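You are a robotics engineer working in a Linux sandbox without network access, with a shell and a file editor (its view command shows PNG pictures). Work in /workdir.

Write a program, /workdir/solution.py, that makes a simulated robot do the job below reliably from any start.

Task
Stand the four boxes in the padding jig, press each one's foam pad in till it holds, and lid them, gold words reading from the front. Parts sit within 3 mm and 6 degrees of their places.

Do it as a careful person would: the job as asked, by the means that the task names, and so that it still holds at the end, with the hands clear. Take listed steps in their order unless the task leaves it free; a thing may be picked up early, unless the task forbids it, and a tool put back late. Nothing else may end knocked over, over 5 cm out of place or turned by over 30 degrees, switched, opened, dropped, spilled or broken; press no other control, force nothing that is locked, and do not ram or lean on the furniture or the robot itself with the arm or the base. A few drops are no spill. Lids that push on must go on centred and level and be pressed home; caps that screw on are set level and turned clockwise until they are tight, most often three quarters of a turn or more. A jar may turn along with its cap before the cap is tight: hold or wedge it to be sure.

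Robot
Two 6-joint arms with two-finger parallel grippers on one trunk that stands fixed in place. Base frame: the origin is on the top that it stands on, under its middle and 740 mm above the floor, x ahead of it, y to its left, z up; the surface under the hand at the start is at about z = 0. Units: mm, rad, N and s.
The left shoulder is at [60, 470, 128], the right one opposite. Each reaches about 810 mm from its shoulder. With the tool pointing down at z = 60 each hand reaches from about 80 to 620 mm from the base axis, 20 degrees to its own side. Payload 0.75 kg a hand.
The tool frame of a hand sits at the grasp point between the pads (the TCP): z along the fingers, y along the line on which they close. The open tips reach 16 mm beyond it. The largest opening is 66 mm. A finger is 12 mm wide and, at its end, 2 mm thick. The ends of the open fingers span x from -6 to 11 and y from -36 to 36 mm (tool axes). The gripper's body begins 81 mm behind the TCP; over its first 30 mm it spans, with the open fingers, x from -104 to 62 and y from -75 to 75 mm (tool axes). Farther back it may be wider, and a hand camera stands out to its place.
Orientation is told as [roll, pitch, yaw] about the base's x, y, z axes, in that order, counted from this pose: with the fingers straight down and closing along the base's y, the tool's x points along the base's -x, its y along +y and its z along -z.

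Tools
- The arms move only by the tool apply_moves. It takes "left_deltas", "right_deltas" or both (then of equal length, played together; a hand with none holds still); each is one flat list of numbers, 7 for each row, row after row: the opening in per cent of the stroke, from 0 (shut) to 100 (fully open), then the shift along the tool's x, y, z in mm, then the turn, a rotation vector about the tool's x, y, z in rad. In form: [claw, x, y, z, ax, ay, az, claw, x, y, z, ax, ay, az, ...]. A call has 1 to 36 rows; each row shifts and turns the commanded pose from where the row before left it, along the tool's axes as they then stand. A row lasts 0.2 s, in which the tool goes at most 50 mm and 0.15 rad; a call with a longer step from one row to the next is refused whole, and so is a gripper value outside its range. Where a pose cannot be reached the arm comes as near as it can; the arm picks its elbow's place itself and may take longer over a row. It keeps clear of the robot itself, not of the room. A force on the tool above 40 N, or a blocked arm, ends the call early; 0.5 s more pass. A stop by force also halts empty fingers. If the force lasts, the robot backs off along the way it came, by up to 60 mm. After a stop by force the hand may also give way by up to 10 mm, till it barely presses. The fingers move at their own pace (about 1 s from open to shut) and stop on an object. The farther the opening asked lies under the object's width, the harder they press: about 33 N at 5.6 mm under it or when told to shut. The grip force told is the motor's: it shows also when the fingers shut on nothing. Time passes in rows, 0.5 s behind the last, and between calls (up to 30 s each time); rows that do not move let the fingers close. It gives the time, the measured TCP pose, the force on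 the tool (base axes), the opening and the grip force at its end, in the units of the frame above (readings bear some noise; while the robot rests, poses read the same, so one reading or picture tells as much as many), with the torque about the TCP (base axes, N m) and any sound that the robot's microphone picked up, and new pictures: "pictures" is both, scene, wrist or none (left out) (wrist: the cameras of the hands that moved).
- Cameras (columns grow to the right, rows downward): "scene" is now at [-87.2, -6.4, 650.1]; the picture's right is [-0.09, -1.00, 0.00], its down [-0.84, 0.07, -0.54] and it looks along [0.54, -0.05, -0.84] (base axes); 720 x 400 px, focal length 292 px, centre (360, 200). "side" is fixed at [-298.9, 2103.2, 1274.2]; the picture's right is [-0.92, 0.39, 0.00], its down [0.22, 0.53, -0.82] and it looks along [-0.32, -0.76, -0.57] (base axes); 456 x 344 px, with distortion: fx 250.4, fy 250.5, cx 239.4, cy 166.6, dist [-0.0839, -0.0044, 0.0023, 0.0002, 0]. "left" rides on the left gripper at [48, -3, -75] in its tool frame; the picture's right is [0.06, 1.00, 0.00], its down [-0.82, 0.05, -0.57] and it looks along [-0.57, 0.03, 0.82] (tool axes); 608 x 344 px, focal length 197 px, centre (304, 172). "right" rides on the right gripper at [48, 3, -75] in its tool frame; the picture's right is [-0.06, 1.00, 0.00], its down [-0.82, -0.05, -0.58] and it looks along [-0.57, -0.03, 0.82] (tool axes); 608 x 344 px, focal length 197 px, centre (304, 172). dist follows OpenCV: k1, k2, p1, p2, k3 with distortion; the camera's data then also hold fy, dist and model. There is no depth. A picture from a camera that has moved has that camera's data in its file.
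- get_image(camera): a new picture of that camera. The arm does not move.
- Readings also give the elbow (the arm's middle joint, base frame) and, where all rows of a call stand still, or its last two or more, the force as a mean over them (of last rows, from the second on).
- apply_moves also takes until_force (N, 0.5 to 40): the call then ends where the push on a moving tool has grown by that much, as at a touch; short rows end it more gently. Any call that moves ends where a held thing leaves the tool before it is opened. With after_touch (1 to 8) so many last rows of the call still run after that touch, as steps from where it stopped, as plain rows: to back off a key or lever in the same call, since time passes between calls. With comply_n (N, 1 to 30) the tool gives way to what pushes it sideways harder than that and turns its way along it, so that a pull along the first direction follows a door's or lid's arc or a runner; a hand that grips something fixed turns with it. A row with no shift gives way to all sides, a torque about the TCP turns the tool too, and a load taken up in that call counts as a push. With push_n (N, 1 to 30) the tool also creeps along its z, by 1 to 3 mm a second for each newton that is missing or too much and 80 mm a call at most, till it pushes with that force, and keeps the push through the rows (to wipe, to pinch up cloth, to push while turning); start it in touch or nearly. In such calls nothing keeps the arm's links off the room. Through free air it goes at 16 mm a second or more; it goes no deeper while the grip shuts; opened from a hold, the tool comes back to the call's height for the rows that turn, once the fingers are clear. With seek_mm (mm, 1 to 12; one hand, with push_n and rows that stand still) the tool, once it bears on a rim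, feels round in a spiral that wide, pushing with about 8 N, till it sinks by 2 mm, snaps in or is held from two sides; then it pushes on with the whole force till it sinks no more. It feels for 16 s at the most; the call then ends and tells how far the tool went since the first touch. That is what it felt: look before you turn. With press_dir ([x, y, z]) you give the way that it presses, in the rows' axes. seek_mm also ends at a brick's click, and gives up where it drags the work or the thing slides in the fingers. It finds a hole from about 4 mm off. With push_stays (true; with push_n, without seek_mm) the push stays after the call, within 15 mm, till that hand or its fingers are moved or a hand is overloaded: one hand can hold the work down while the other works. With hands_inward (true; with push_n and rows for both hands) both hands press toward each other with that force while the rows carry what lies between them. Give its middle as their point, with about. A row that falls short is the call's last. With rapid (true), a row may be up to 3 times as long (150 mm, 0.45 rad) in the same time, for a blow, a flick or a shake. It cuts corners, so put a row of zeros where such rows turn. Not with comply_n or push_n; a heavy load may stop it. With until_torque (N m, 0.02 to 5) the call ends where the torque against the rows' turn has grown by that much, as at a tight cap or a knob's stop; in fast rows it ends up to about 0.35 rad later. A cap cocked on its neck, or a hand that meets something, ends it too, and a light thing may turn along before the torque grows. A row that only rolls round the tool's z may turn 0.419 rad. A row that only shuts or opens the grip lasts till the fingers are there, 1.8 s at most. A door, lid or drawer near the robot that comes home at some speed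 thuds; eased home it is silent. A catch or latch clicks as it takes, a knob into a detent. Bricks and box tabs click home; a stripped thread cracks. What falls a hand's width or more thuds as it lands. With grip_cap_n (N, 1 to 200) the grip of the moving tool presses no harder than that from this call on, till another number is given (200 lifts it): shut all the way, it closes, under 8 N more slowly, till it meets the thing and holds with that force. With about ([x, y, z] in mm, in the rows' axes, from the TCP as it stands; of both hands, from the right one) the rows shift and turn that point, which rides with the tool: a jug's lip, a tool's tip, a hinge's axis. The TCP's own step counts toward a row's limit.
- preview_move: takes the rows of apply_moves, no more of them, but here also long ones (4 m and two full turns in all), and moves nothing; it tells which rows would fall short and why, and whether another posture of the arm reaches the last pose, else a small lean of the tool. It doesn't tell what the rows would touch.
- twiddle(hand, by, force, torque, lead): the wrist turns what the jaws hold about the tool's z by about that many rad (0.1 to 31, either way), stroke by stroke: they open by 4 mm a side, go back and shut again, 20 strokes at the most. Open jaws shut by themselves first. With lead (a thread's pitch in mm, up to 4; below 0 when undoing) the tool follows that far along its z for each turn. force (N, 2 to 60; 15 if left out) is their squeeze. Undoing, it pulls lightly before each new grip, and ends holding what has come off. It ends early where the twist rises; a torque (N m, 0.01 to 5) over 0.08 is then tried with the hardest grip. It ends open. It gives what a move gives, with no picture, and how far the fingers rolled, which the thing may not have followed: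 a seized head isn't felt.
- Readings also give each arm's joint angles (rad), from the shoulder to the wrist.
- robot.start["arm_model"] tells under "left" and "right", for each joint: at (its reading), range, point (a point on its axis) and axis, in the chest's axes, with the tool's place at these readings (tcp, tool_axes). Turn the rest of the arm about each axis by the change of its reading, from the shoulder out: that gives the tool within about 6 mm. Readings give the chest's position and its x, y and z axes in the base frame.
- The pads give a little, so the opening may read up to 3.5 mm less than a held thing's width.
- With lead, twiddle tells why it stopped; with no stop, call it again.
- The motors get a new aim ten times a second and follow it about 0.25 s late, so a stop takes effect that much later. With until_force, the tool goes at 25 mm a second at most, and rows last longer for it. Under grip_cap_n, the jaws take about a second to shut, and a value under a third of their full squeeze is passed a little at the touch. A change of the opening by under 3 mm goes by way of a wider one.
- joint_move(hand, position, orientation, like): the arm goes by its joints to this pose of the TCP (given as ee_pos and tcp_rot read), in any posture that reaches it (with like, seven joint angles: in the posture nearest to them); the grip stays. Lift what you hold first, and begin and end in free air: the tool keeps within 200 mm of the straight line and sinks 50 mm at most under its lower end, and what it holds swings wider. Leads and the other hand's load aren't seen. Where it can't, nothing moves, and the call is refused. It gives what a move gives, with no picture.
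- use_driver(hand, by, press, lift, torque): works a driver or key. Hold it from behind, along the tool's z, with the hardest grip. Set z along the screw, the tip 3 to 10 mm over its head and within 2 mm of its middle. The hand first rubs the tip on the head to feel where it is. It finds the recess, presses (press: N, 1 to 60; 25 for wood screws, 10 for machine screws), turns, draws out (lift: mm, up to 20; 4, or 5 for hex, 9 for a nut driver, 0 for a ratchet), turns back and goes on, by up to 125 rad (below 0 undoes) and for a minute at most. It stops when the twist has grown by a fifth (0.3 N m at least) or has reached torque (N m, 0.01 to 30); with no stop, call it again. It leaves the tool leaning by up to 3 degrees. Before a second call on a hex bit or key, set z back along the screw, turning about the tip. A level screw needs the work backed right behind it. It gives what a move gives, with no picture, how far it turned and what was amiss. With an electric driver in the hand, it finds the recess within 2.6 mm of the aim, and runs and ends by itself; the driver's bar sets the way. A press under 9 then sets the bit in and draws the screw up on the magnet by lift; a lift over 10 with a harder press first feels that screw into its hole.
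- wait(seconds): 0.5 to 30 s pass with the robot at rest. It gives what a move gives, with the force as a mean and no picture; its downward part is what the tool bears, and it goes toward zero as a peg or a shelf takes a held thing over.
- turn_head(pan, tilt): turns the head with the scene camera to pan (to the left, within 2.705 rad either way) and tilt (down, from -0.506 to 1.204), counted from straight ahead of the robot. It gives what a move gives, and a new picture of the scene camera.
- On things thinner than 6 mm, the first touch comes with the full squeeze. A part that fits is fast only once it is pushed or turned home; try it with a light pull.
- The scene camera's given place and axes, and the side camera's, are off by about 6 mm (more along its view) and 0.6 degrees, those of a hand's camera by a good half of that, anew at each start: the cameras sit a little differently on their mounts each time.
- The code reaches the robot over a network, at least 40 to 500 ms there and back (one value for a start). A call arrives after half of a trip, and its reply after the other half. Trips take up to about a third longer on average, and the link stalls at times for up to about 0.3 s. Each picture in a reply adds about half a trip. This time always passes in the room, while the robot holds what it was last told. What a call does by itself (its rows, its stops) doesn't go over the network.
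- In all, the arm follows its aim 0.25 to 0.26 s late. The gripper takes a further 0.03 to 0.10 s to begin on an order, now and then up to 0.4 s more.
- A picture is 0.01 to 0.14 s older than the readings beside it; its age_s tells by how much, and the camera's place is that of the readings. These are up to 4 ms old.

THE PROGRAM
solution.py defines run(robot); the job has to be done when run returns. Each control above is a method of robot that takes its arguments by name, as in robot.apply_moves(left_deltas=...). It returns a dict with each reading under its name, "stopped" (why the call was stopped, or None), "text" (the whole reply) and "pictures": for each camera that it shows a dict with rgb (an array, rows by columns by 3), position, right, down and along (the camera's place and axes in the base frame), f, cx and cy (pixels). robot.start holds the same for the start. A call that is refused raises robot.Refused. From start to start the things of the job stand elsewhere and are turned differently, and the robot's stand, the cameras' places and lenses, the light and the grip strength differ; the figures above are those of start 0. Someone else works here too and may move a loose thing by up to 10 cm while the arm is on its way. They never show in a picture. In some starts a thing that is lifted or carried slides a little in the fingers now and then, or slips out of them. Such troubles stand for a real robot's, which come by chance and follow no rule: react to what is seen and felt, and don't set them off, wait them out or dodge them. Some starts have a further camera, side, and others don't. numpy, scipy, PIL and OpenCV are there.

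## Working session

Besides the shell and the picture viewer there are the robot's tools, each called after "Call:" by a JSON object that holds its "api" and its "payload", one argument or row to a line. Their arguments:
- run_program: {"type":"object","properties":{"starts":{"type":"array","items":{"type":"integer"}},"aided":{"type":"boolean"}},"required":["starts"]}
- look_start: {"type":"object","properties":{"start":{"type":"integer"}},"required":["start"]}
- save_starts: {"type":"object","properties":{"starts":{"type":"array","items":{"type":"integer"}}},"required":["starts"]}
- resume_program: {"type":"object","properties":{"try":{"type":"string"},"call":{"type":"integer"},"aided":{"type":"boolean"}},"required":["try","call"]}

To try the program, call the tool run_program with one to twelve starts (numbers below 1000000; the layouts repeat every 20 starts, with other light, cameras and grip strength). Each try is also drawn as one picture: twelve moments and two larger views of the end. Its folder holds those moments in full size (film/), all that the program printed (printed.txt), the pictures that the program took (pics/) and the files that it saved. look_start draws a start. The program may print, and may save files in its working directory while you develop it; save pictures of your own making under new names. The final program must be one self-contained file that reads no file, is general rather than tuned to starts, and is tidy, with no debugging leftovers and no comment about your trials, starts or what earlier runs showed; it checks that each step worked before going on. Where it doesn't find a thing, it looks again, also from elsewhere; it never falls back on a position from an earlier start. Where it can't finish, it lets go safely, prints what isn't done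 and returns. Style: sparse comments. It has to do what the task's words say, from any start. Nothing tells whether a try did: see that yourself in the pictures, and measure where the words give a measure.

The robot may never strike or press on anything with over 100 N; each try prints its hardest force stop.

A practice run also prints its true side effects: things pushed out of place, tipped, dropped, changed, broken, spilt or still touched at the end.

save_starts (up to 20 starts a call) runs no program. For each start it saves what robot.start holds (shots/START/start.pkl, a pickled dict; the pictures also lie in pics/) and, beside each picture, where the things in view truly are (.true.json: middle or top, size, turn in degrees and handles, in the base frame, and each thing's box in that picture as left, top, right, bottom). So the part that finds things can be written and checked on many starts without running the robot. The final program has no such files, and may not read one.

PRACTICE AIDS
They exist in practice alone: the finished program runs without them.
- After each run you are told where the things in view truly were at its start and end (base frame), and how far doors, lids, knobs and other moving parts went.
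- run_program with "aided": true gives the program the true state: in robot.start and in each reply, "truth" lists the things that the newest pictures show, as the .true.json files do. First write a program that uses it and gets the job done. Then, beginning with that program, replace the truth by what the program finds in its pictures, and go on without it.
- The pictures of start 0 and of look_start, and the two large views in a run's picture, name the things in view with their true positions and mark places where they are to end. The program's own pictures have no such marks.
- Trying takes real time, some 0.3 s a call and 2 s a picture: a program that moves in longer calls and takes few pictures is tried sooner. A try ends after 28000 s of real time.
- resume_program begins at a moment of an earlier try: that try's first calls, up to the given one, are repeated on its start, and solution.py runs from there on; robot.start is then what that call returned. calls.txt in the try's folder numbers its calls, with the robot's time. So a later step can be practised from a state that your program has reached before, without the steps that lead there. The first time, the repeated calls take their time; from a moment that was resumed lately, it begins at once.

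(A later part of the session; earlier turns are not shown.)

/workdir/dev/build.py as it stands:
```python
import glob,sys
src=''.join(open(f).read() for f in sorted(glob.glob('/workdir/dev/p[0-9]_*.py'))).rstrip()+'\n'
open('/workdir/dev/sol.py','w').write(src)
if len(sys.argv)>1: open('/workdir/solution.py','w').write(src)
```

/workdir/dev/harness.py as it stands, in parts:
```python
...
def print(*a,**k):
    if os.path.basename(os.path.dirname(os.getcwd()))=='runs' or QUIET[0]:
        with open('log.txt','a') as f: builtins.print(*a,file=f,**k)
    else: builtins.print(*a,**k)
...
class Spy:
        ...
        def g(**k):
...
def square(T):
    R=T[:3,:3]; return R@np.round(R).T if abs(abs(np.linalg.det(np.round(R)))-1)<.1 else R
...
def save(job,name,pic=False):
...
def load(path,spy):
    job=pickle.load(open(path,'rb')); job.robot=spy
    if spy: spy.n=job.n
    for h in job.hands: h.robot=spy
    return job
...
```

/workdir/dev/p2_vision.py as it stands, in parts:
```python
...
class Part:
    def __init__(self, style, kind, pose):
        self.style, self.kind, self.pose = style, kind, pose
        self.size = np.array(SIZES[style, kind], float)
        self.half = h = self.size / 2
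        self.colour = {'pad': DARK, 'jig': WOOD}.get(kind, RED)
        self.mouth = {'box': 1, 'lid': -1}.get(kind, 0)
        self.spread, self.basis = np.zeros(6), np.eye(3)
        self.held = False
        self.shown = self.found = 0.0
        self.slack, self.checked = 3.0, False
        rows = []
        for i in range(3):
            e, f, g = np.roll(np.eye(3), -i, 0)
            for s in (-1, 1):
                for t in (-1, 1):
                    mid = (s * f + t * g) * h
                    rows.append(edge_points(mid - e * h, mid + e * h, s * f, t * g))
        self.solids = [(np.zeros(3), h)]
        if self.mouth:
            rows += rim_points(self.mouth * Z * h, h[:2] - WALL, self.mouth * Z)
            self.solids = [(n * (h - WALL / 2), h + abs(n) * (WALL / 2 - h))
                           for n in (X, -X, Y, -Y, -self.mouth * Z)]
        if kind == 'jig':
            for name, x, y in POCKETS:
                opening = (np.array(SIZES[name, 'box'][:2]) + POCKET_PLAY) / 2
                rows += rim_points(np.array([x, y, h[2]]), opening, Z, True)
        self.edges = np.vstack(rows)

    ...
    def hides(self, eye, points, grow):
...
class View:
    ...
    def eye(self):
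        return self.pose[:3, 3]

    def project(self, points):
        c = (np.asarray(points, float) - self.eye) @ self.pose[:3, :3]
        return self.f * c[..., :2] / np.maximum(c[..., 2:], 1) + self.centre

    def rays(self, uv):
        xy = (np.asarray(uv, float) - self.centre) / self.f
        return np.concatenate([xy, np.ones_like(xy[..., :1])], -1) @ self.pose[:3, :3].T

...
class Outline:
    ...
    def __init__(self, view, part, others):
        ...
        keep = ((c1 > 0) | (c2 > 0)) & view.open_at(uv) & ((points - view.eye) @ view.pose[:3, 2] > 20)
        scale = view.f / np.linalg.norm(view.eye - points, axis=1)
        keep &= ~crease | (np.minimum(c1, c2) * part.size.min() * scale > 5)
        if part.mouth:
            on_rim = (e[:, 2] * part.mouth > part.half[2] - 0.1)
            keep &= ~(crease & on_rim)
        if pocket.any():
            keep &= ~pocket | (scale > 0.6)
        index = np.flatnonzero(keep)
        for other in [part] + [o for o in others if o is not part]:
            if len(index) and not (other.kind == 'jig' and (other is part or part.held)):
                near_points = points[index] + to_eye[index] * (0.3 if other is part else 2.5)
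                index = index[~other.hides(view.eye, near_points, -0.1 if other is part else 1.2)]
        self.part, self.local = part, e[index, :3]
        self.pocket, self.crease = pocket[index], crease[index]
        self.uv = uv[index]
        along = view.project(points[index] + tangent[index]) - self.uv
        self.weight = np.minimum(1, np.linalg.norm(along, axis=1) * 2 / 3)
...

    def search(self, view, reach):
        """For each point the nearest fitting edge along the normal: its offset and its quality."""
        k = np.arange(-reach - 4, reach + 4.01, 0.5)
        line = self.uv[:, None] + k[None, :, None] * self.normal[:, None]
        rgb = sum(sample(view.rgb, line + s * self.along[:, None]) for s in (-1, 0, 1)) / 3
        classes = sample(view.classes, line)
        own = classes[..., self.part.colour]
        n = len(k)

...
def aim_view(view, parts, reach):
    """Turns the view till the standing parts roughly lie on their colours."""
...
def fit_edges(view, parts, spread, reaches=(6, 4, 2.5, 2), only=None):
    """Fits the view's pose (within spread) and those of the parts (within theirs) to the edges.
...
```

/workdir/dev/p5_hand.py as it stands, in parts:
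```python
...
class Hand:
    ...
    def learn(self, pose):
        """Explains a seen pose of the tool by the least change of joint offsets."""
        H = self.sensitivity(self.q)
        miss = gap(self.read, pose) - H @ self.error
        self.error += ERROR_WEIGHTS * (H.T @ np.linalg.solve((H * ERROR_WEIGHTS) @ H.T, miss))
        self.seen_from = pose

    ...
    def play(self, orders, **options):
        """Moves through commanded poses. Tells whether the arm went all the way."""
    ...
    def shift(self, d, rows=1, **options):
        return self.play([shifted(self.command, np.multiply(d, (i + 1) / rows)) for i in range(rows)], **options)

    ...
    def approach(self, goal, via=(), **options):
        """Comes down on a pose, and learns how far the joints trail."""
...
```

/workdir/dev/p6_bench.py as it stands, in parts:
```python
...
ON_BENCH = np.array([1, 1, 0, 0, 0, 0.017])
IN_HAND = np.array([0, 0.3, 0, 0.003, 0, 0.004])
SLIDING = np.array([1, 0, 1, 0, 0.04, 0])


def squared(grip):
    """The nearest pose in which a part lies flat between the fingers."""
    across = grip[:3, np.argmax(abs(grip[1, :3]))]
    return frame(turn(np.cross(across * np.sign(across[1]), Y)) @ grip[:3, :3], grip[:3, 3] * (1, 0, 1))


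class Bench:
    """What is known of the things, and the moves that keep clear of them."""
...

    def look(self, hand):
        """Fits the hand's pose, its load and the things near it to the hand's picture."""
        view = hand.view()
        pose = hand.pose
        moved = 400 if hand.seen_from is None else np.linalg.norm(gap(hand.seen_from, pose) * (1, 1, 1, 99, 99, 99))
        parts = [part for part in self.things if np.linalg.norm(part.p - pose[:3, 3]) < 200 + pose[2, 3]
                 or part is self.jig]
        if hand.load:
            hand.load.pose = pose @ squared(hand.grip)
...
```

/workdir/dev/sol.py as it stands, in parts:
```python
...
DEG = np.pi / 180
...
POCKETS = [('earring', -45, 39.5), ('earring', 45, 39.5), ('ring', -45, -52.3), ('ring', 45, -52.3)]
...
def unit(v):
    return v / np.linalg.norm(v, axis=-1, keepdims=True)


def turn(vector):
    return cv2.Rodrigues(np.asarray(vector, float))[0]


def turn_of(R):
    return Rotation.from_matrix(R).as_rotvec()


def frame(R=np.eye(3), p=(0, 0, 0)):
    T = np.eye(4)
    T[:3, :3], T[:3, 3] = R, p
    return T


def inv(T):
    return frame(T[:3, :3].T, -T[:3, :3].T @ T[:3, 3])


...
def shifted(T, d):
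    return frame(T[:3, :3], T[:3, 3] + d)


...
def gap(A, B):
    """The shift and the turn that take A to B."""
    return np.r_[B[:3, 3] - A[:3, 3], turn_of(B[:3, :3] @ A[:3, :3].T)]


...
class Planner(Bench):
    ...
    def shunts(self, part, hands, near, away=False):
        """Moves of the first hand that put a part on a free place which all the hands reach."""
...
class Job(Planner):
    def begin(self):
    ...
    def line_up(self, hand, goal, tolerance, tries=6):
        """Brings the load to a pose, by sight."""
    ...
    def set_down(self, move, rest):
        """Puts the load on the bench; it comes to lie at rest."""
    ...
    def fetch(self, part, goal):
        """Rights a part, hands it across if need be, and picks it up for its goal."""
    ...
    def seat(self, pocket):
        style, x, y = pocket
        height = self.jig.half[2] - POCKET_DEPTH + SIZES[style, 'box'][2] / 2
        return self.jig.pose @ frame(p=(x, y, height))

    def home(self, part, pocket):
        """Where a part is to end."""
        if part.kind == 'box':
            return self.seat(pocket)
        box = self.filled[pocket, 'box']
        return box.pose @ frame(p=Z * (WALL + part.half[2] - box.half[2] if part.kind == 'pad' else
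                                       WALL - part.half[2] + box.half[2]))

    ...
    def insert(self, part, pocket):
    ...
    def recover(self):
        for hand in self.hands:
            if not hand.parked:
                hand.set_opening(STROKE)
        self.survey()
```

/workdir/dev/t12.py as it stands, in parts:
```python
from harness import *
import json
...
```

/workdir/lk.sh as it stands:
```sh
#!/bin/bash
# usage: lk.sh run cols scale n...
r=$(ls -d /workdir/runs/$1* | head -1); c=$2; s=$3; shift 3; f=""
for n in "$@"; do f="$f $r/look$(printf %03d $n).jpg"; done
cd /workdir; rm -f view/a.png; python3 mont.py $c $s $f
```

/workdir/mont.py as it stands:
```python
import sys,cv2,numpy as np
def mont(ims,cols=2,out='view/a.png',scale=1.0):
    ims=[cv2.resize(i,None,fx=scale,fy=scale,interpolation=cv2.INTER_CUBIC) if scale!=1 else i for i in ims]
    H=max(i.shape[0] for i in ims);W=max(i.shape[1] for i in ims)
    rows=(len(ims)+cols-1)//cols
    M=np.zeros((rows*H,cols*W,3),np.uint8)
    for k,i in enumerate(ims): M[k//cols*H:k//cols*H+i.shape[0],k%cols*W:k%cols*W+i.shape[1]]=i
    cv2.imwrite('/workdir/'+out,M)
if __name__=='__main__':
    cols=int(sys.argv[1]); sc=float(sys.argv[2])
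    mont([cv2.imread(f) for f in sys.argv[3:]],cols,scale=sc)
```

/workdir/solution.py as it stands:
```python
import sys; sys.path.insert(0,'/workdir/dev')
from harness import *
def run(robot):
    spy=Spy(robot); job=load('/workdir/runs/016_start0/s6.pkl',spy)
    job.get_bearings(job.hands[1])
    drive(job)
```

View /workdir/view/a.png

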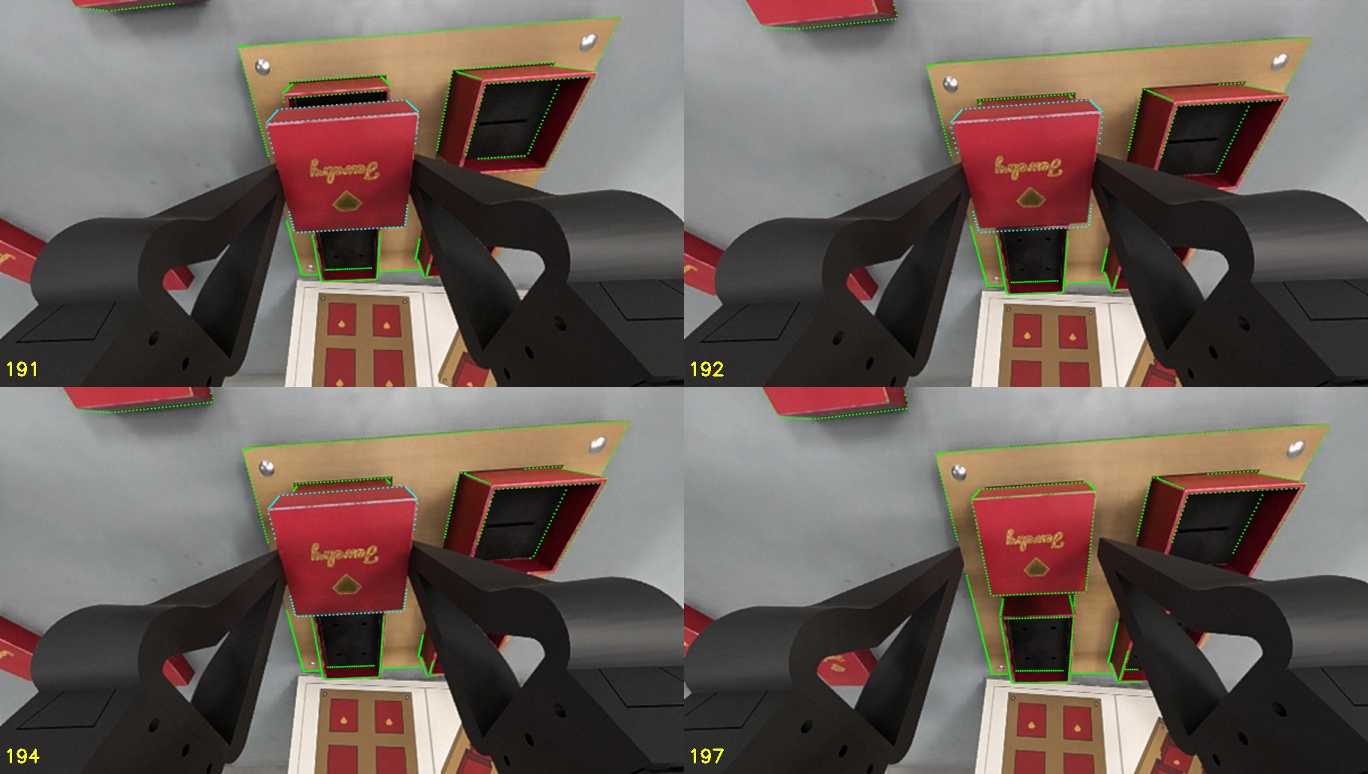

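```bash
cd /workdir; python3 - <<'E'
def sub(f,a,b,n=1):
    s=open(f).read(); assert a in s,(f,a); open(f,'w').write(s.replace(a,b,n))
f='dev/p6_bench.py'
s=open(f).read(); i=s.index('    def look(self, hand):')
s=s[:i]+'''    def follow_load(self, hand, view, parts):
        """Finds how the load lies in the fingers now: it may have slid or swung."""
        part, tool = hand.load, view.pose @ inv(hand.camera)
        part.basis, part.spread = tool[:3, :3], IN_HAND + part.slack * SLIDING
        start, best = tool @ squared(hand.grip), (0.5, None)
        for i, (x, z, pitch) in enumerate(SLIDES):
            part.pose = start if i == 0 else tool @ frame(turn(Y * pitch * DEG), (x, 0, z)) @ inv(tool) @ start
            fit_edges(view, parts, np.zeros(6), (5, 3, 2, 2), [part])
            if part.found > best[0] + 0.06 * (i > 0):
                best = part.found, inv(tool) @ part.pose
            if best[0] > (0.92 if part.slack > 1 else part.known - 0.08) or (i > 5 and best[0] > 0.7):
                break
            part.spread = IN_HAND + 3 * SLIDING
        part.found = best[0] if best[1] is not None else 0
        if part.found:
            hand.grip, part.slack, part.known = best[1], 1.0, best[0]
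        part.pose = tool @ hand.grip

    def look(self, hand):
        """Fits the hand's pose, its load and the things near it to the hand's picture."""
        view = hand.view()
        pose = hand.pose
        moved = 400 if hand.seen_from is None else np.linalg.norm(gap(hand.seen_from, pose) * (1, 1, 1, 99, 99, 99))
        parts = [part for part in self.things if np.linalg.norm(part.p - pose[:3, 3]) < 200 + pose[2, 3]
                 or part is self.jig]
        standing = [part for part in parts if not part.held]
        before = [part.pose for part in standing]
        for part in self.things:
            part.shown = part.found = 0.0
            part.basis, part.spread = np.eye(3), part.slack * ON_BENCH * (part is not self.jig)
        if moved > 60:
            aim_view(view, parts, 40 if hand.seen_from is None else 24)
        spread = np.clip(moved / 40, 1, 8) * np.array([1, 1, 1, 0.006, 0.006, 0.006])
        fit_edges(view, parts, spread, (10, 6, 4, 2.5, 2) if moved > 60 else (5, 3, 2, 2), standing)
        sure = sum(part.shown * part.found for part in standing if part.found > 0.4) > 25
        if hand.load:
            self.follow_load(hand, view, parts)
        if sure:
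            hand.learn(view.pose @ inv(hand.camera))
        if hand.load:
            hand.load.pose = hand.pose @ hand.grip
        for part, old in zip(standing, before):
            if not sure or part.found < 0.6 or part.shown < 25:
                part.pose = old
            elif part.shown > 50:
                part.slack = 0.4
        return view if sure else None


'''
s=s.replace('''SLIDING = np.array([1, 0, 1, 0, 0.04, 0])
''','''SLIDING = np.array([1, 0, 1, 0, 0.04, 0])
SLIDES = [(0, 0, 0), (0, 0, 0), (0, 3, 0), (0, 6, 0), (3.5, 2, 0), (-3.5, 2, 0), (0, 2, 12), (0, 2, -12),
          (7, 2, 0), (-7, 2, 0), (0, 2, 24), (0, 2, -24)]
''')
open(f,'w').write(s)
sub('dev/p2_vision.py',"self.shown = self.found = 0.0","self.shown = self.found = self.known = 0.0")
E
python3 dev/build.py; cd dev; cat > t15.py <<'E'
# replay saved looks
from harness import *
import glob
run=glob.glob('/workdir/runs/%s*'%sys.argv[1])[0]
for f in sorted(glob.glob(run+'/look*.pkl')):
    n=int(f[-7:-4])
    if sys.argv[2:] and str(n) not in sys.argv[2:]: continue
    j=load(f,None); hs=[h for h in j.hands if not h.parked and h.picture is not None]
    if not hs or (not hs[0].load and not sys.argv[2:]): continue
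    h=hs[0]; p0=h.pose; g0=h.grip
    for p in j.things: p.known=getattr(p,'known',0.85)
    t=time.time(); v=_look0(j,h); g=gap(p0,h.pose)
    print(n,'' if v else 'UNSURE',g[:3],g[3:]/DEG,h.load and (str(h.load),round(h.load.found,2)),g0[:3,3],h.grip[:3,3],turn_of(square(h.grip))/DEG,round(time.time()-t,2))
E
echo '_look0=_look' >> harness.py; sed -i 's/^from harness import \*/from harness import *\nfrom harness import _look0/' t15.py; python3 t15.py 018 | cut -c1-170
```

```text
149  [0.1  0.18 0.06] [0.09 0.07 0.02] ('earring pad', np.float64(1.0)) [ 1.25 -0.   14.35] [ 1.01 -0.18 14.57] [ 0.01 -0.63  0.01] 0.11
151  [ 3.64  0.31 -0.53] [ 0.02 -0.16 -0.1 ] ('earring pad', np.float64(0.99)) [ 1.01 -0.18 14.57] [ 1.09 -0.14 18.  ] [-0.   -0.12 -0.02] 0.25
152  [-0.06  0.04 -0.31] [ 0.09 -0.01  0.  ] ('earring pad', np.float64(0.96)) [ 1.09 -0.13 18.  ] [ 1.05 -0.16 18.2 ] [-0.01 -0.22 -0.  ] 0.13
153  [-0.25 -0.26  0.2 ] [-0.04 -0.03 -0.07] ('earring pad', np.float64(0.99)) [ 1.05 -0.16 18.2 ] [ 1.12 -0.16 17.9 ] [-0.01  0.02 -0.11] 0.13
169 UNSURE [0. 0. 0.] [0. 0. 0.] ('earring pad', np.float64(0.94)) [ 1.72 -0.   17.86] [ 1.71  0.07 17.72] [0.01 0.68 0.03] 0.03
171  [-0.53 -0.15  0.35] [-0.45 -0.39 -0.29] ('earring pad', np.float64(0.79)) [ 1.71  0.07 17.72] [ 1.47  0.1  17.81] [0.   0.75 0.01] 0.23
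172  [0.18 0.08 0.45] [ 0.11 -0.1   0.04] ('earring pad', np.float64(0.77)) [ 1.47  0.1  17.81] [ 1.42  0.1  17.78] [0.01 0.66 0.01] 0.2
173  [-0.11 -0.3  -0.4 ] [ 0.14  0.09 -0.05] ('earring pad', np.float64(0.96)) [ 1.42  0.1  17.78] [ 1.72  0.09 17.66] [0.   0.46 0.04] 0.12
174  [0.01 0.11 0.01] [ 0.04 -0.   -0.03] ('earring pad', np.float64(0.86)) [ 1.72  0.09 17.66] [ 1.67  0.09 17.69] [0.   0.51 0.03] 0.12
175  [ 0.07 -0.24 -0.01] [0.03 0.01 0.02] ('earring pad', np.float64(0.98)) [ 1.67  0.09 17.69] [ 1.65 -0.12 17.16] [-0.    1.29 -0.1 ] 0.11
190  [-0.36 -0.34  0.21] [0.01 0.1  0.07] ('ring lid', np.float64(1.0)) [ 1.84 -0.   12.77] [ 1.67 -0.13 12.81] [ 0.01 -0.65 -0.13] 0.06
191  [ 7.62  2.12 -3.54] [ 0.1  -0.75 -0.46] ('ring lid', np.float64(0.91)) [ 1.67 -0.13 12.81] [ 1.97 -0.13 12.2 ] [ 0.01 -0.18 -0.07] 0.28
192  [-1.17  0.45  0.21] [-0.1   0.08 -0.02] ('ring lid', 0) [ 1.97 -0.14 12.2 ] [ 1.97 -0.14 12.2 ] [ 0.02 -0.18 -0.09] 0.33
193  [ 0.46 -0.02  0.27] [-0.17 -0.07 -0.04] ('ring lid', 0) [ 1.97 -0.14 12.2 ] [ 1.97 -0.14 12.2 ] [ 0.02 -0.18 -0.09] 0.33
194  [ 0.12  0.09 -0.26] [-0.05  0.06  0.04] ('ring lid', np.float64(0.66)) [ 1.97 -0.14 12.2 ] [ 1.71 -0.04 14.27] [-0.01  0.31 -0.02] 0.33
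195  [-0.41 -0.12 -0.04] [-0.04  0.05 -0.04] ('ring lid', np.float64(0.7)) [ 1.72 -0.04 14.27] [ 1.93 -0.07 15.02] [ 0.01 -0.02 -0.03] 0.31
210 UNSURE [0. 0. 0.] [0. 0. 0.] ('ring lid', np.float64(0.8)) [2.46 0.   9.64] [3.   0.1  9.55] [-0.02 -0.13 -0.01] 0.14
212  [ 0.8  -0.42 -1.74] [ 0.77  0.22 -0.33] ('ring lid', np.float64(0.73)) [3.   0.11 9.54] [2.9  0.06 9.38] [-0.03  0.23 -0.02] 0.27
213  [-0.24  0.48 -0.36] [-0.1   0.04 -0.02] ('ring lid', np.float64(0.73)) [2.9  0.06 9.38] [2.9  0.07 9.36] [-0.02  0.23 -0.03] 0.18
214  [0.14 0.21 0.06] [-0.09  0.01 -0.01] ('ring lid', np.float64(0.74)) [2.9  0.07 9.36] [2.9  0.07 9.34] [-0.02  0.26 -0.03] 0.28
215  [-0.49 -0.05  0.06] [ 0.02 -0.01 -0.02] ('ring lid', np.float64(0.74)) [2.9  0.07 9.34] [2.9  0.07 9.36] [-0.02  0.29 -0.03] 0.28
216  [ 0.43 -0.06 -0.12] [-0.07 -0.01  0.06] ('ring lid', np.float64(0.73)) [2.9  0.07 9.36] [2.89 0.07 9.38] [-0.02  0.2  -0.03] 0.29
217  [-0.14  0.11 -0.03] [-0.01  0.04 -0.03] ('ring lid', np.float64(0.75)) [2.89 0.07 9.38] [2.91 0.06 9.35] [-0.02  0.23 -0.04] 0.29
218  [ 0.14  0.14 -0.07] [-0.07  0.03 -0.02] ('ring lid', np.float64(0.75)) [2.91 0.06 9.35] [2.9  0.06 9.36] [-0.02  0.24 -0.05] 0.19
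219  [-0.4   0.03  0.04] [-0.01  0.06 -0.03] ('ring lid', np.float64(0.78)) [2.9  0.06 9.36] [2.97 0.08 9.38] [-0.02  0.77  0.  ] 0.1
233 UNSURE [0. 0. 0.] [0. 0. 0.] ('earring lid', np.float64(0.96)) [ 2.92 -0.   13.16] [ 2.89 -0.28 12.89] [ 0.03 -0.79 -0.18] 0.05
234  [ 3.58  0.72 -2.97] [ 0.29  2.3  -0.37] ('earring lid', np.float64(0.7)) [ 2.89 -0.28 12.89] [ 4.18 -0.15 14.62] [ 0.   -0.34 -0.02] 0.61
235  [-0.16 -0.01 -0.03] [ 0.01  0.05 -0.05] ('earring lid', np.float64(0.65)) [ 2.61 -0.16 14.57] [ 2.8  -0.17 14.81] [ 0.01 -0.22 -0.09] 0.46
236  [0.01 0.03 0.15] [ 0.09  0.02 -0.03] ('earring lid', np.float64(0.66)) [ 2.8  -0.17 14.81] [ 2.53 -0.16 14.86] [ 0.   -0.02 -0.07] 0.45
237  [0.43 0.16 1.14] [-0.03 -0.04  0.14] ('earring lid', np.float64(0.76)) [ 2.53 -0.16 14.86] [ 3.78 -0.11 14.64] [-0.   -0.26 -0.04] 0.33
238  [-0.63 -0.02 -0.81] [ 0.13 -0.14 -0.01] ('earring lid', np.float64(0.81)) [ 2.51 -0.15 14.86] [ 3.81 -0.15 14.61] [-0.   -0.4  -0.01] 0.19
253  [-0.3  -0.07  0.17] [ 0.07 -0.04  0.22] ('earring lid', np.float64(0.96)) [ 1.65  0.   13.19] [ 1.25 -0.16 13.29] [-0.02  0.54  0.02] 0.07
255  [-1.41  6.87 -0.34] [ 0.6   0.41 -0.08] ('earring lid', np.float64(0.94)) [ 1.25 -0.16 13.29] [ 1.3  -0.25 13.2 ] [-0.03  0.75  0.04] 0.33
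264  [ 0.55 -0.15 -0.41] [-0.11 -0.12 -0.05] ('earring lid', np.float64(0.99)) [ 1.04 -0.   12.88] [ 0.34  0.06 12.75] [ 0.03  0.21 -0.14] 0.18
266  [ 0.63 -0.76 -3.11] [ 0.73 -0.77  0.1 ] ('earring lid', np.float64(0.77)) [ 0.34  0.06 12.75] [ 0.13  0.11 12.81] [ 0.01 -0.01 -0.11] 0.33
267  [-0.21 -0.19 -0.08] [-0.02  0.02  0.05] ('earring lid', np.float64(0.79)) [ 0.12  0.11 12.81] [ 1.08  0.11 12.8 ] [-0.01 -0.3  -0.07] 0.25
268  [-0.07  0.19 -0.08] [ 0.09 -0.01 -0.05] ('earring lid', np.float64(0.79)) [ 0.22  0.11 12.86] [ 1.02  0.12 12.36] [-0.01 -0.86 -0.03] 0.18
```

```bash
cd /workdir; python3 - <<'E'
def sub(f,a,b,n=1):
    s=open(f).read(); assert a in s,(f,a); open(f,'w').write(s.replace(a,b,n))
f='dev/p2_vision.py'
s=open(f).read(); i=s.index("        index = np.flatnonzero(keep)\n"); j=s.index("    def search(self")
s=s[:i]+'''        along = view.project(points + tangent) - uv
        normal = unit(along + 1e-9)[:, ::-1] * (1, -1)
        inward = view.project(points - np.where(((c1 > c2) | pocket)[:, None], f2, f1)) - uv
        normal *= np.where((inward * normal).sum(1) > 0, -1, 1)[:, None]
        index = np.flatnonzero(keep)
        for other in [part] + [o for o in others if o is not part]:
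            if len(index) and not (other.kind == 'jig' and (other is part or part.held)):
                near_points = points[index] + to_eye[index] * (0.3 if other is part else 2.5)
                hidden = other.hides(view.eye, near_points, -0.1 if other is part else 1.2)
                if other is not part and other.colour == part.colour:
                    beyond = view.eye + 2000 * view.rays(uv[index] + 1.5 * normal[index])
                    hidden |= other.hides(view.eye, beyond, 1.0) & ~crease[index]
                index = index[~hidden]
        self.part, self.local, self.uv, self.normal = part, e[index, :3], uv[index], normal[index]
        self.pocket, self.crease = pocket[index], crease[index]
        self.weight = np.minimum(1, np.linalg.norm(along[index], axis=1) * 2 / 3)
        self.along = unit(along[index] + 1e-9)

'''+s[j:]
open(f,'w').write(s)
E
python3 dev/build.py; cd dev;  python3 t15.py 018 | cut -c1-170 | sed 's/np.float64//' | grep lid
```

```text
190  [-0.36 -0.34  0.21] [0.01 0.1  0.07] ('ring lid', (1.0)) [ 1.84 -0.   12.77] [ 1.67 -0.13 12.81] [ 0.01 -0.65 -0.13] 0.06
191  [ 7.62  2.12 -3.54] [ 0.1  -0.75 -0.46] ('ring lid', (0.99)) [ 1.67 -0.13 12.81] [ 1.73 -0.16 12.66] [ 0.01 -0.48 -0.09] 0.35
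192  [-1.17  0.45  0.21] [-0.1   0.08 -0.02] ('ring lid', (0.99)) [ 1.97 -0.14 12.2 ] [ 1.69 -0.11 14.79] [ 0.01  1.57 -0.02] 0.19
193  [ 0.46 -0.02  0.27] [-0.17 -0.07 -0.04] ('ring lid', (0.99)) [ 1.97 -0.14 12.2 ] [ 1.7  -0.11 14.75] [ 0.    1.56 -0.02] 0.19
194  [ 0.12  0.09 -0.26] [-0.05  0.06  0.04] ('ring lid', (0.98)) [ 1.97 -0.14 12.2 ] [ 1.69 -0.1  14.79] [ 0.01  1.56 -0.01] 0.19
195  [-0.41 -0.12 -0.04] [-0.04  0.05 -0.04] ('ring lid', (0.93)) [ 1.72 -0.04 14.27] [ 1.65 -0.12 14.89] [ 0.    1.3  -0.04] 0.18
210 UNSURE [0. 0. 0.] [0. 0. 0.] ('ring lid', (0.8)) [2.46 0.   9.64] [3.   0.1  9.55] [-0.02 -0.13 -0.01] 0.18
212  [ 0.7   0.73 -2.57] [ 0.21  0.12 -0.33] ('ring lid', (0.97)) [3.   0.11 9.54] [2.89 0.06 9.42] [-0.02  0.23 -0.02] 0.29
213  [-0.24  0.48 -0.36] [-0.1   0.04 -0.02] ('ring lid', (0.98)) [2.9  0.06 9.38] [2.88 0.06 9.39] [-0.02  0.22 -0.04] 0.15
214  [0.14 0.21 0.06] [-0.09  0.02 -0.01] ('ring lid', (0.98)) [2.9  0.07 9.36] [2.88 0.07 9.36] [-0.01  0.24 -0.04] 0.16
215  [-0.48 -0.06  0.07] [ 0.03 -0.   -0.02] ('ring lid', (0.98)) [2.9  0.07 9.34] [2.88 0.05 9.42] [-0.02  0.28 -0.03] 0.16
216  [ 0.43 -0.06 -0.11] [-0.07 -0.    0.06] ('ring lid', (0.98)) [2.9  0.07 9.36] [2.87 0.07 9.41] [-0.01  0.19 -0.05] 0.17
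217  [-0.14  0.11 -0.03] [-0.01  0.04 -0.03] ('ring lid', (0.98)) [2.89 0.07 9.38] [2.9  0.06 9.39] [-0.02  0.23 -0.05] 0.16
218  [ 0.15  0.14 -0.06] [-0.07  0.03 -0.02] ('ring lid', (0.98)) [2.91 0.06 9.35] [2.88 0.06 9.37] [-0.02  0.22 -0.05] 0.16
219  [-0.4   0.02  0.04] [-0.01  0.06 -0.03] ('ring lid', (1.0)) [2.9  0.06 9.36] [2.86 0.07 9.46] [-0.02  0.54 -0.06] 0.15
233 UNSURE [0. 0. 0.] [0. 0. 0.] ('earring lid', (0.96)) [ 2.92 -0.   13.16] [ 2.89 -0.28 12.89] [ 0.03 -0.79 -0.18] 0.04
234  [ 3.58  0.72 -2.97] [ 0.29  2.3  -0.37] ('earring lid', (0.9)) [ 2.89 -0.28 12.89] [ 2.79 -0.23 14.33] [ 0.   -0.95  0.04] 0.37
235  [-0.16 -0.01 -0.03] [ 0.01  0.05 -0.05] ('earring lid', (0.94)) [ 2.61 -0.16 14.57] [ 2.97 -0.17 14.78] [ 0.   -0.24 -0.07] 0.21
236  [0.01 0.03 0.15] [ 0.09  0.02 -0.03] ('earring lid', (0.91)) [ 2.8  -0.17 14.81] [ 2.97 -0.17 14.81] [ 0.   -0.23 -0.08] 0.2
237  [0.43 0.16 1.14] [-0.03 -0.04  0.14] ('earring lid', (0.82)) [ 2.53 -0.16 14.86] [ 2.59 -0.15 14.85] [ 0.01 -0.17 -0.08] 0.2
238  [-0.63 -0.02 -0.82] [ 0.13 -0.14 -0.01] ('earring lid', (0.99)) [ 2.51 -0.15 14.86] [ 3.81 -0.15 14.61] [ 0.   -0.39 -0.01] 0.19
253  [-0.3  -0.07  0.17] [ 0.07 -0.04  0.22] ('earring lid', (0.96)) [ 1.65  0.   13.19] [ 1.25 -0.16 13.29] [-0.02  0.54  0.02] 0.05
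255  [-1.37  6.84 -0.38] [ 0.6   0.4  -0.08] ('earring lid', (0.94)) [ 1.25 -0.16 13.29] [ 1.3  -0.25 13.2 ] [-0.03  0.75  0.04] 0.33
264  [ 0.56 -0.15 -0.42] [-0.11 -0.12 -0.05] ('earring lid', (0.99)) [ 1.04 -0.   12.88] [ 0.34  0.06 12.75] [ 0.03  0.21 -0.14] 0.18
266  [ 0.61 -0.9  -3.04] [ 0.81 -0.8   0.1 ] ('earring lid', (0.94)) [ 0.34  0.06 12.75] [ 0.15  0.11 12.8 ] [ 0.01 -0.05 -0.1 ] 0.35
267  [-0.21 -0.22 -0.07] [-0.01  0.01  0.05] ('earring lid', (0.8)) [ 0.12  0.11 12.81] [ 0.22  0.11 12.86] [ 0.01 -0.09 -0.06] 0.19
268  [-0.06  0.15 -0.06] [ 0.12 -0.01 -0.05] ('earring lid', (0.96)) [ 0.22  0.11 12.86] [ 0.81  0.13 12.37] [-0.   -0.79 -0.04] 0.19
```

```bash
cd /workdir; cat > solution.py <<'E'
import sys; sys.path.insert(0,'/workdir/dev')
from harness import *
def run(robot):
  spy=Spy(robot); job=Job(spy)
  try:
    job.begin()
    for style in ('ring','earring'):
        pocket=min([k for k in POCKETS if k[0]==style],key=lambda k:job.seat(k)[1,3])
        box=min([p for p in job.loose if (p.style,p.kind)==(style,'box') and p.upright],key=lambda p:p.p[1])
        job.insert(box,pocket)
        lid=min([p for p in job.loose if (p.style,p.kind)==(style,'lid')],key=lambda p:-p.p[1])
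        move=job.fetch(lid,job.home(lid,pocket)); hand=move.hand; mouth=box.p[2]+box.half[2]
        save(job,style)
        for k,off in enumerate([(0,0),(1.2,0),(-1.2,0),(0,1.2),(0,-1.2),(2,0),(-2,0),(0,2),(0,-2),(2,2),(-2,-2)]):
            def hover():
                pose=job.home(lid,pocket); return shifted(pose,np.r_[off,mouth+4+lid.half[2]-pose[2,3]])
            job.line_up(hand,hover,0.8,2)
            e=-gap(lid.pose,job.home(lid,pocket)); depth=lambda: mouth-lid.p[2]+lid.half[2]
            ok=hand.shift(-Z*(lid.p[2]-job.home(lid,pocket)[2,3]-2),4,until_force=9)
            e2=-gap(lid.pose,job.home(lid,pocket))
            print('TRY',style,e[:2],e[3:]/DEG,'->',e2[:2],'depth',round(depth(),1),ok)
            if depth()<7:
                if k%2:
                    hand.play([hand.command]*2,push_n=8,seek_mm=4,press_dir=(-hand.read[2,:3]).tolist())
                    print('   SEEK depth',round(depth(),1),-gap(lid.pose,job.home(lid,pocket))[:2])
                else:
                    c=hand.command
                    hand.play([shifted(c,(r*np.cos(a),r*np.sin(a),-4-a/4)) for a in np.arange(0,4*np.pi,np.pi/4) for r in [min(1.5+a/2,5)]]+[shifted(c,-9*Z)])
                    print('   WIGGLE depth',round(depth(),1),-gap(lid.pose,job.home(lid,pocket))[:2],hand.reply[hand.side+'_ft_force'])
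            hand.shift(Z*40,3)
        hand.approach(hover()@frame(p=Z*10)@inv(hand.grip))
        move=next(job.shunts(lid,[hand],lid.p)); move.grasp=inv(hand.grip); job.set_down(move,move.goal)
  except Exception: print(traceback.format_exc())
E
```

```text
(no output)
```

Call:
{"api": "run_program", "payload": {
  "starts": [26],
  "aided": true
}}

```text
start 26: the program ran to its end; ended at 46 s after 12 calls; force stops 0; side effects: none; picture: runs/019_start26/film.png
truly, at the start (base frame, mm): 
truly, at the end (base frame, mm):
```

```bash
cd /workdir; cat runs/019*/log.txt | grep -v 'look#' | grep -v "grip_cap\|until_force" | sed 's/ \+/ /g; s/the force on the tool changed by as much as was asked; the commanded pose now lies on the row.s line/force/' | cut -c1-420
```

```text
Traceback (most recent call last):
 File "solution.py", line 10, in run
 job.insert(box,pocket)
 ~~~~~~~~~~^^^^^^^^^^^^
 File "/workdir/dev/sol.py", line 1367, in insert
 move = self.fetch(part, self.home(part, pocket))
 File "/workdir/dev/sol.py", line 1336, in fetch
 self.inspect(part, goals)
 ~~~~~~~~~~~~^^^^^^^^^^^^^
 File "/workdir/dev/sol.py", line 1278, in inspect
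 view = self.sight(hand, part)
 File "/workdir/dev/sol.py", line 1264, in sight
 raise Trouble(f'the {part} is not where it was')
sol.Trouble: the ring box is not where it was
```

```bash
cd /workdir; grep 'look#' runs/019*/log.txt | sed 's/look#//; s/ \+/ /g' | cut -c1-250;  ./lk.sh 019 2 0.75 $(ls runs/019*/look*.jpg | sed 's/.*look0*//; s/.jpg//')
```

```text
 8 r at [ 234.29 -163.18 165.43] d [-6.81 0.22 4.23] [1.79 0.35 3.55] | jig:0.99/159 rlid:0.86/51 rlid:0.91/84 elid:1.00/20 rbox:0.90/70 epad:1.00/14 rpad:1.00/29
 10 l at [239.76 30.54 164.22] d [-1.84 -5.16 4.72] [ 1.12 -1.62 -1.71] | jig:0.81/164 rlid:1.00/25 ebox:0.74/91 rbox:0.81/74 rpad:1.00/12 rpad:1.00/61
 12 r at [185.07 99.72 91.18] d [ 1.8 -0.5 1.12] [ 0.1 0.16 -0.28] | rbox:1.00/57 ebox:0.82/90 rbox:0.05/133 epad:1.00/27 rpad:1.00/32
```

View /workdir/view/a.png

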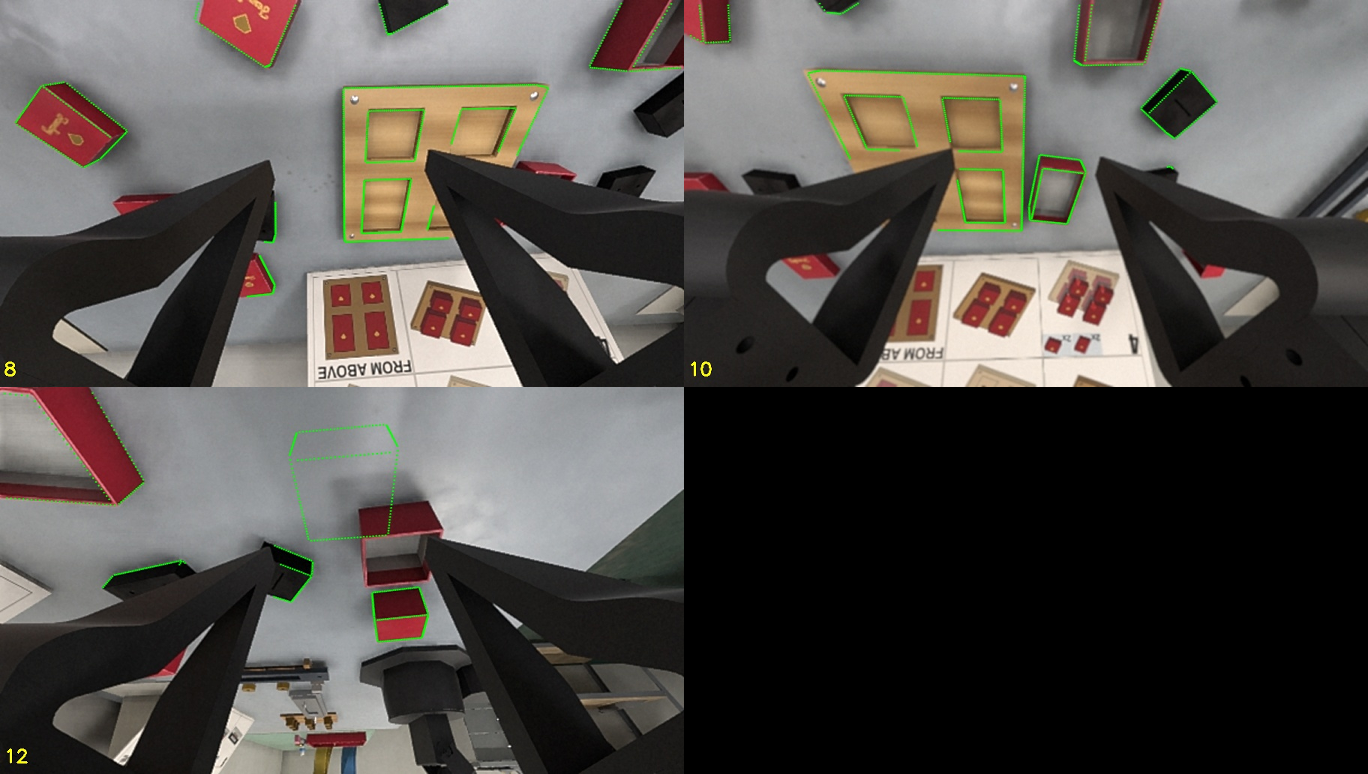

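```bash
cd /workdir; python3 - <<'E'
s=open('solution.py').read()
s=s.replace('''        box=min([p for p in job.loose if (p.style,p.kind)==(style,'box') and p.upright],key=lambda p:p.p[1])
        job.insert(box,pocket)
        lid=min([p for p in job.loose if (p.style,p.kind)==(style,'lid')],key=lambda p:-p.p[1])
        move=job.fetch(lid,job.home(lid,pocket)); hand=move.hand; mouth=box.p[2]+box.half[2]
''','''        for _ in range(4):
          try:
            if (pocket,'box') not in job.filled:
                box=min([p for p in job.loose if (p.style,p.kind)==(style,'box') and p.upright],key=lambda p:p.p[1])
                job.insert(box,pocket)
            lid=min([p for p in job.loose if (p.style,p.kind)==(style,'lid')],key=lambda p:-p.p[1])
            move=job.fetch(lid,job.home(lid,pocket)); hand=move.hand; mouth=box.p[2]+box.half[2]
            break
          except Trouble as e: print('TROUBLE',e); job.recover()
''')
open('solution.py','w').write(s)
E
```

```text
(no output)
```

Call:
{"api": "run_program", "payload": {
  "starts": [26],
  "aided": true
}}

```text
start 26: the program ran to its end; ended at 563 s after 197 calls; force stops 0; side effects: none; picture: runs/020_start26/film.png
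truly, at the start (base frame, mm): 
truly, at the end (base frame, mm):
```

```bash
cd /workdir; cat runs/020*/log.txt | grep -v 'look#' | grep -v "grip_cap\|until_force" | sed 's/ \+/ /g; s/the force on the tool changed by as much as was asked; the commanded pose now lies on the row.s line/force/' | cut -c1-420
```

```text
lined ring box [ 0.08 -0.25 -1.21 0. -0. 0. ]
in ring box [ 1.76 0.63 -0.3 0. 0. -0. ] depth 8.30105529758631
marks ring lid 0.81
saved ring at call 27
TRY ring [0.66 0.16] [-0.08 -0.46 0.16] -> [0.22 0.59] depth 15.6 True
TRY ring [ 0.69 -0.34] [-0.02 0.06 -0.07] -> [ 0.61 -1.03] depth 11.2 False
TRY ring [-2.41 0.08] [-0.13 0.2 0.01] -> [-1.52 0.76] depth 12.3 True
TRY ring [1.09 2.7 ] [ 0.26 2.46 -0.03] -> [3.96 3. ] depth 0.7 False
 #47 right {'push_n': 8, 'seek_mm': 4, 'press_dir': [0.020998456534033823, 0.024991884191473433, 0.9994670932790876]} pos [278.9, -105.9, 62.8] F [-1.4, -3.6, 10.0] w 54.5 12.8 {'the right tool went since the first touch': [1.5, -1.8, -1.0]}
 SEEK depth 2.5 [6.44 2.53]
TRY ring [ 0.05 -1.28] [ 0.04 0.64 -0.22] -> [2.44 0.07] depth 10.7 False
TRY ring [ 1.25 -0.87] [-0.26 0.25 -0.1 ] -> [1.27 0.22] depth 10.6 False
TRY ring [-2.52 -0.17] [-0.09 0.21 -0.08] -> [-2.93 0.17] depth 9.9 False
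TRY ring [2.79 0.79] [ 0.09 -0.47 -0.08] -> [-1.54 0.34] depth 14.3 False
TRY ring [-2.2 -1.05] [-0.16 0.05 -0.2 ] -> [-1.55 -0.3 ] depth 13.8 True
TRY ring [1.76 1.59] [0.02 0.38 0.21] -> [2.29 3.45] depth 12.3 False
TRY ring [-3.65 -2.1 ] [-0.19 0.38 -0.22] -> [-3.17 -1.54] depth 14.0 True
TROUBLE the earring box is not where it was
lined earring box [ 0.17 -0.91 -0.11 0. -0. -0. ]
in earring box [ 0.09 1.28 -0.99 -0. 0. 0. ] depth 8.98849534498093
marks earring lid 0.81
saved earring at call 128
TRY earring [-0.05 -1.39] [-0.01 -0.08 0.14] -> [0.08 0.12] depth 9.8 True
TRY earring [0.88 0.32] [0.05 0.07 0.01] -> [ 0.26 -0.06] depth 1.9 False
 #137 right {'push_n': 8, 'seek_mm': 4, 'press_dir': [-0.01599931734207141, -0.023994624426786945, 0.9995840534158218]} pos [362.7, -106.5, 36.3] F [-1.3, -0.6, 11.0] w 54.5 12.2 {'the right tool went since the first touch': [3.1, 0.4, -3.9]}
 SEEK depth 19.1 [3.12 0.94]
TRY earring [-0.91 -0.03] [ 0.08 -0.22 0.02] -> [-1.5 1.11] depth 0.3 False
 WIGGLE depth 0.8 [-1.86 0.43] [-1.8, -2.9, 7.2]
TRY earring [0.4 1.57] [0.19 0.24 0.06] -> [0.33 0.35] depth -1.5 False
 #151 right {'push_n': 8, 'seek_mm': 4, 'press_dir': [-0.0029999955000020247, -0.025996953778945838, 0.9996575205645258]} pos [359.4, -110.1, 35.4] F [-0.1, -1.8, 4.2] w 54.5 12.4 STOP stopped in row 2 (right hand): it sank and bears again, or is held from two sides; the commanded pose is now the measured one {'the right tool went since the first touch': [-1.8, -4.1, -15.8]}
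 SEEK depth 14.2 [-1.18 -2.43]
TRY earring [ 0.03 -1.28] [0.12 0.14 0.01] -> [-0.26 -1.67] depth 13.0 True
TRY earring [0.96 0.31] [0.06 0.09 0.02] -> [1.48 0.8 ] depth 0.9 False
 #162 right {'push_n': 8, 'seek_mm': 4, 'press_dir': [-0.006999942833473393, -0.027995655569185002, 0.9995835353133723]} pos [362.2, -106.7, 34.3] F [-1.8, -1.1, 6.1] w 54.5 13.1 STOP stopped in row 2 (right hand): it sank and bears again, or is held from two sides; the commanded pose is now the measured one {'the right tool went since the first touch': [-0.2, -0.4, -13.3]}
 SEEK depth 15.6 [1.65 0.92]
TRY earring [-1.77 -0.47] [0.14 0.04 0.09] -> [-1.57 -0.54] depth 12.1 True
TRY earring [0.3 0.74] [-0.13 -0.12 0.26] -> [0.96 1.36] depth 1.4 False
 #173 right {'push_n': 8, 'seek_mm': 4, 'press_dir': [-0.01199971200207359, -0.02799432576435279, 0.9995360546958107]} pos [361.2, -106.7, 30.7] F [-3.7, -9.4, 8.8] w 54.5 12.5 {'the right tool went since the first touch': [-0.6, 0.0, -3.5]}
 SEEK depth 18.2 [0.44 0.68]
TRY earring [-0.05 -2.45] [0.15 0.28 0.06] -> [ 0.54 -1.73] depth 11.3 True
TRY earring [1.32 3.06] [ 0.11 0.54 -0.13] -> [1.03 2.77] depth 0.4 False
 #184 right {'push_n': 8, 'seek_mm': 4, 'press_dir': [0.003999989333341865, -0.025996862789387714, 0.999654021754748]} pos [360.3, -101.7, 46.7] F [0.4, -1.9, 5.5] w 54.7 13.0 {'the right tool went since the first touch': [-2.5, 3.1, -4.4]}
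 SEEK depth 5.0 [-1.51 5.47]
TRY earring [-2.53 -2.16] [-0.22 0.09 0.12] -> [-2.24 -2.03] depth 10.6 True
```

```bash
cd /workdir/dev; cat > t16.py <<'E'
from harness import *
import glob,collections
out=collections.defaultdict(list)
for f in sorted(glob.glob('/workdir/runs/01[68]*/look*.pkl')+glob.glob('/workdir/runs/020*/look*.pkl')):
    j=load(f,None); hs=[h for h in j.hands if not h.parked and h.picture is not None]
    if not hs: continue
    h=hs[0]
    for p in j.things: p.known=getattr(p,'known',0.85)
    v=harness_look=sol.Bench.__dict__['look'] and __import__('harness')._look0(j,h)
    if not v or j.jig.shown<120 or j.jig.found<0.8: continue
    parts=[p for p in j.things if np.linalg.norm(p.p-h.pose[:3,3])<220]
    use=[p for p in parts if not p.held and p.found>0.75 and p.shown>50]
    old=[p.p.copy() for p in use]
    for p in use: p.spread=np.array([3,3,3,0,0,.05])*(p is not j.jig)
    fit_edges(v,parts,np.array([3,3,3,.02,.02,.02]),(3,2,2),use)
    for p,o in zip(use,old):
        if p is not j.jig and p.doubt[2]<0.5: out[f[14:17],h.side,str(p),p in j.placed].append(p.p[2]-o[2])
for k,v in sorted(out.items()): print(k,len(v),np.round([np.median(v),np.std(v)],2))
E
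python3 t16.py
```

```text
('016', 'left', 'ring box', True) 3 [0.01 0.54]
('018', 'left', 'earring box', True) 1 [-0.16  0.  ]
('018', 'right', 'ring lid', True) 1 [-0.35  0.  ]
('020', 'right', 'earring box', True) 1 [-0.34  0.  ]
('020', 'right', 'ring box', True) 1 [-0.12  0.  ]
```

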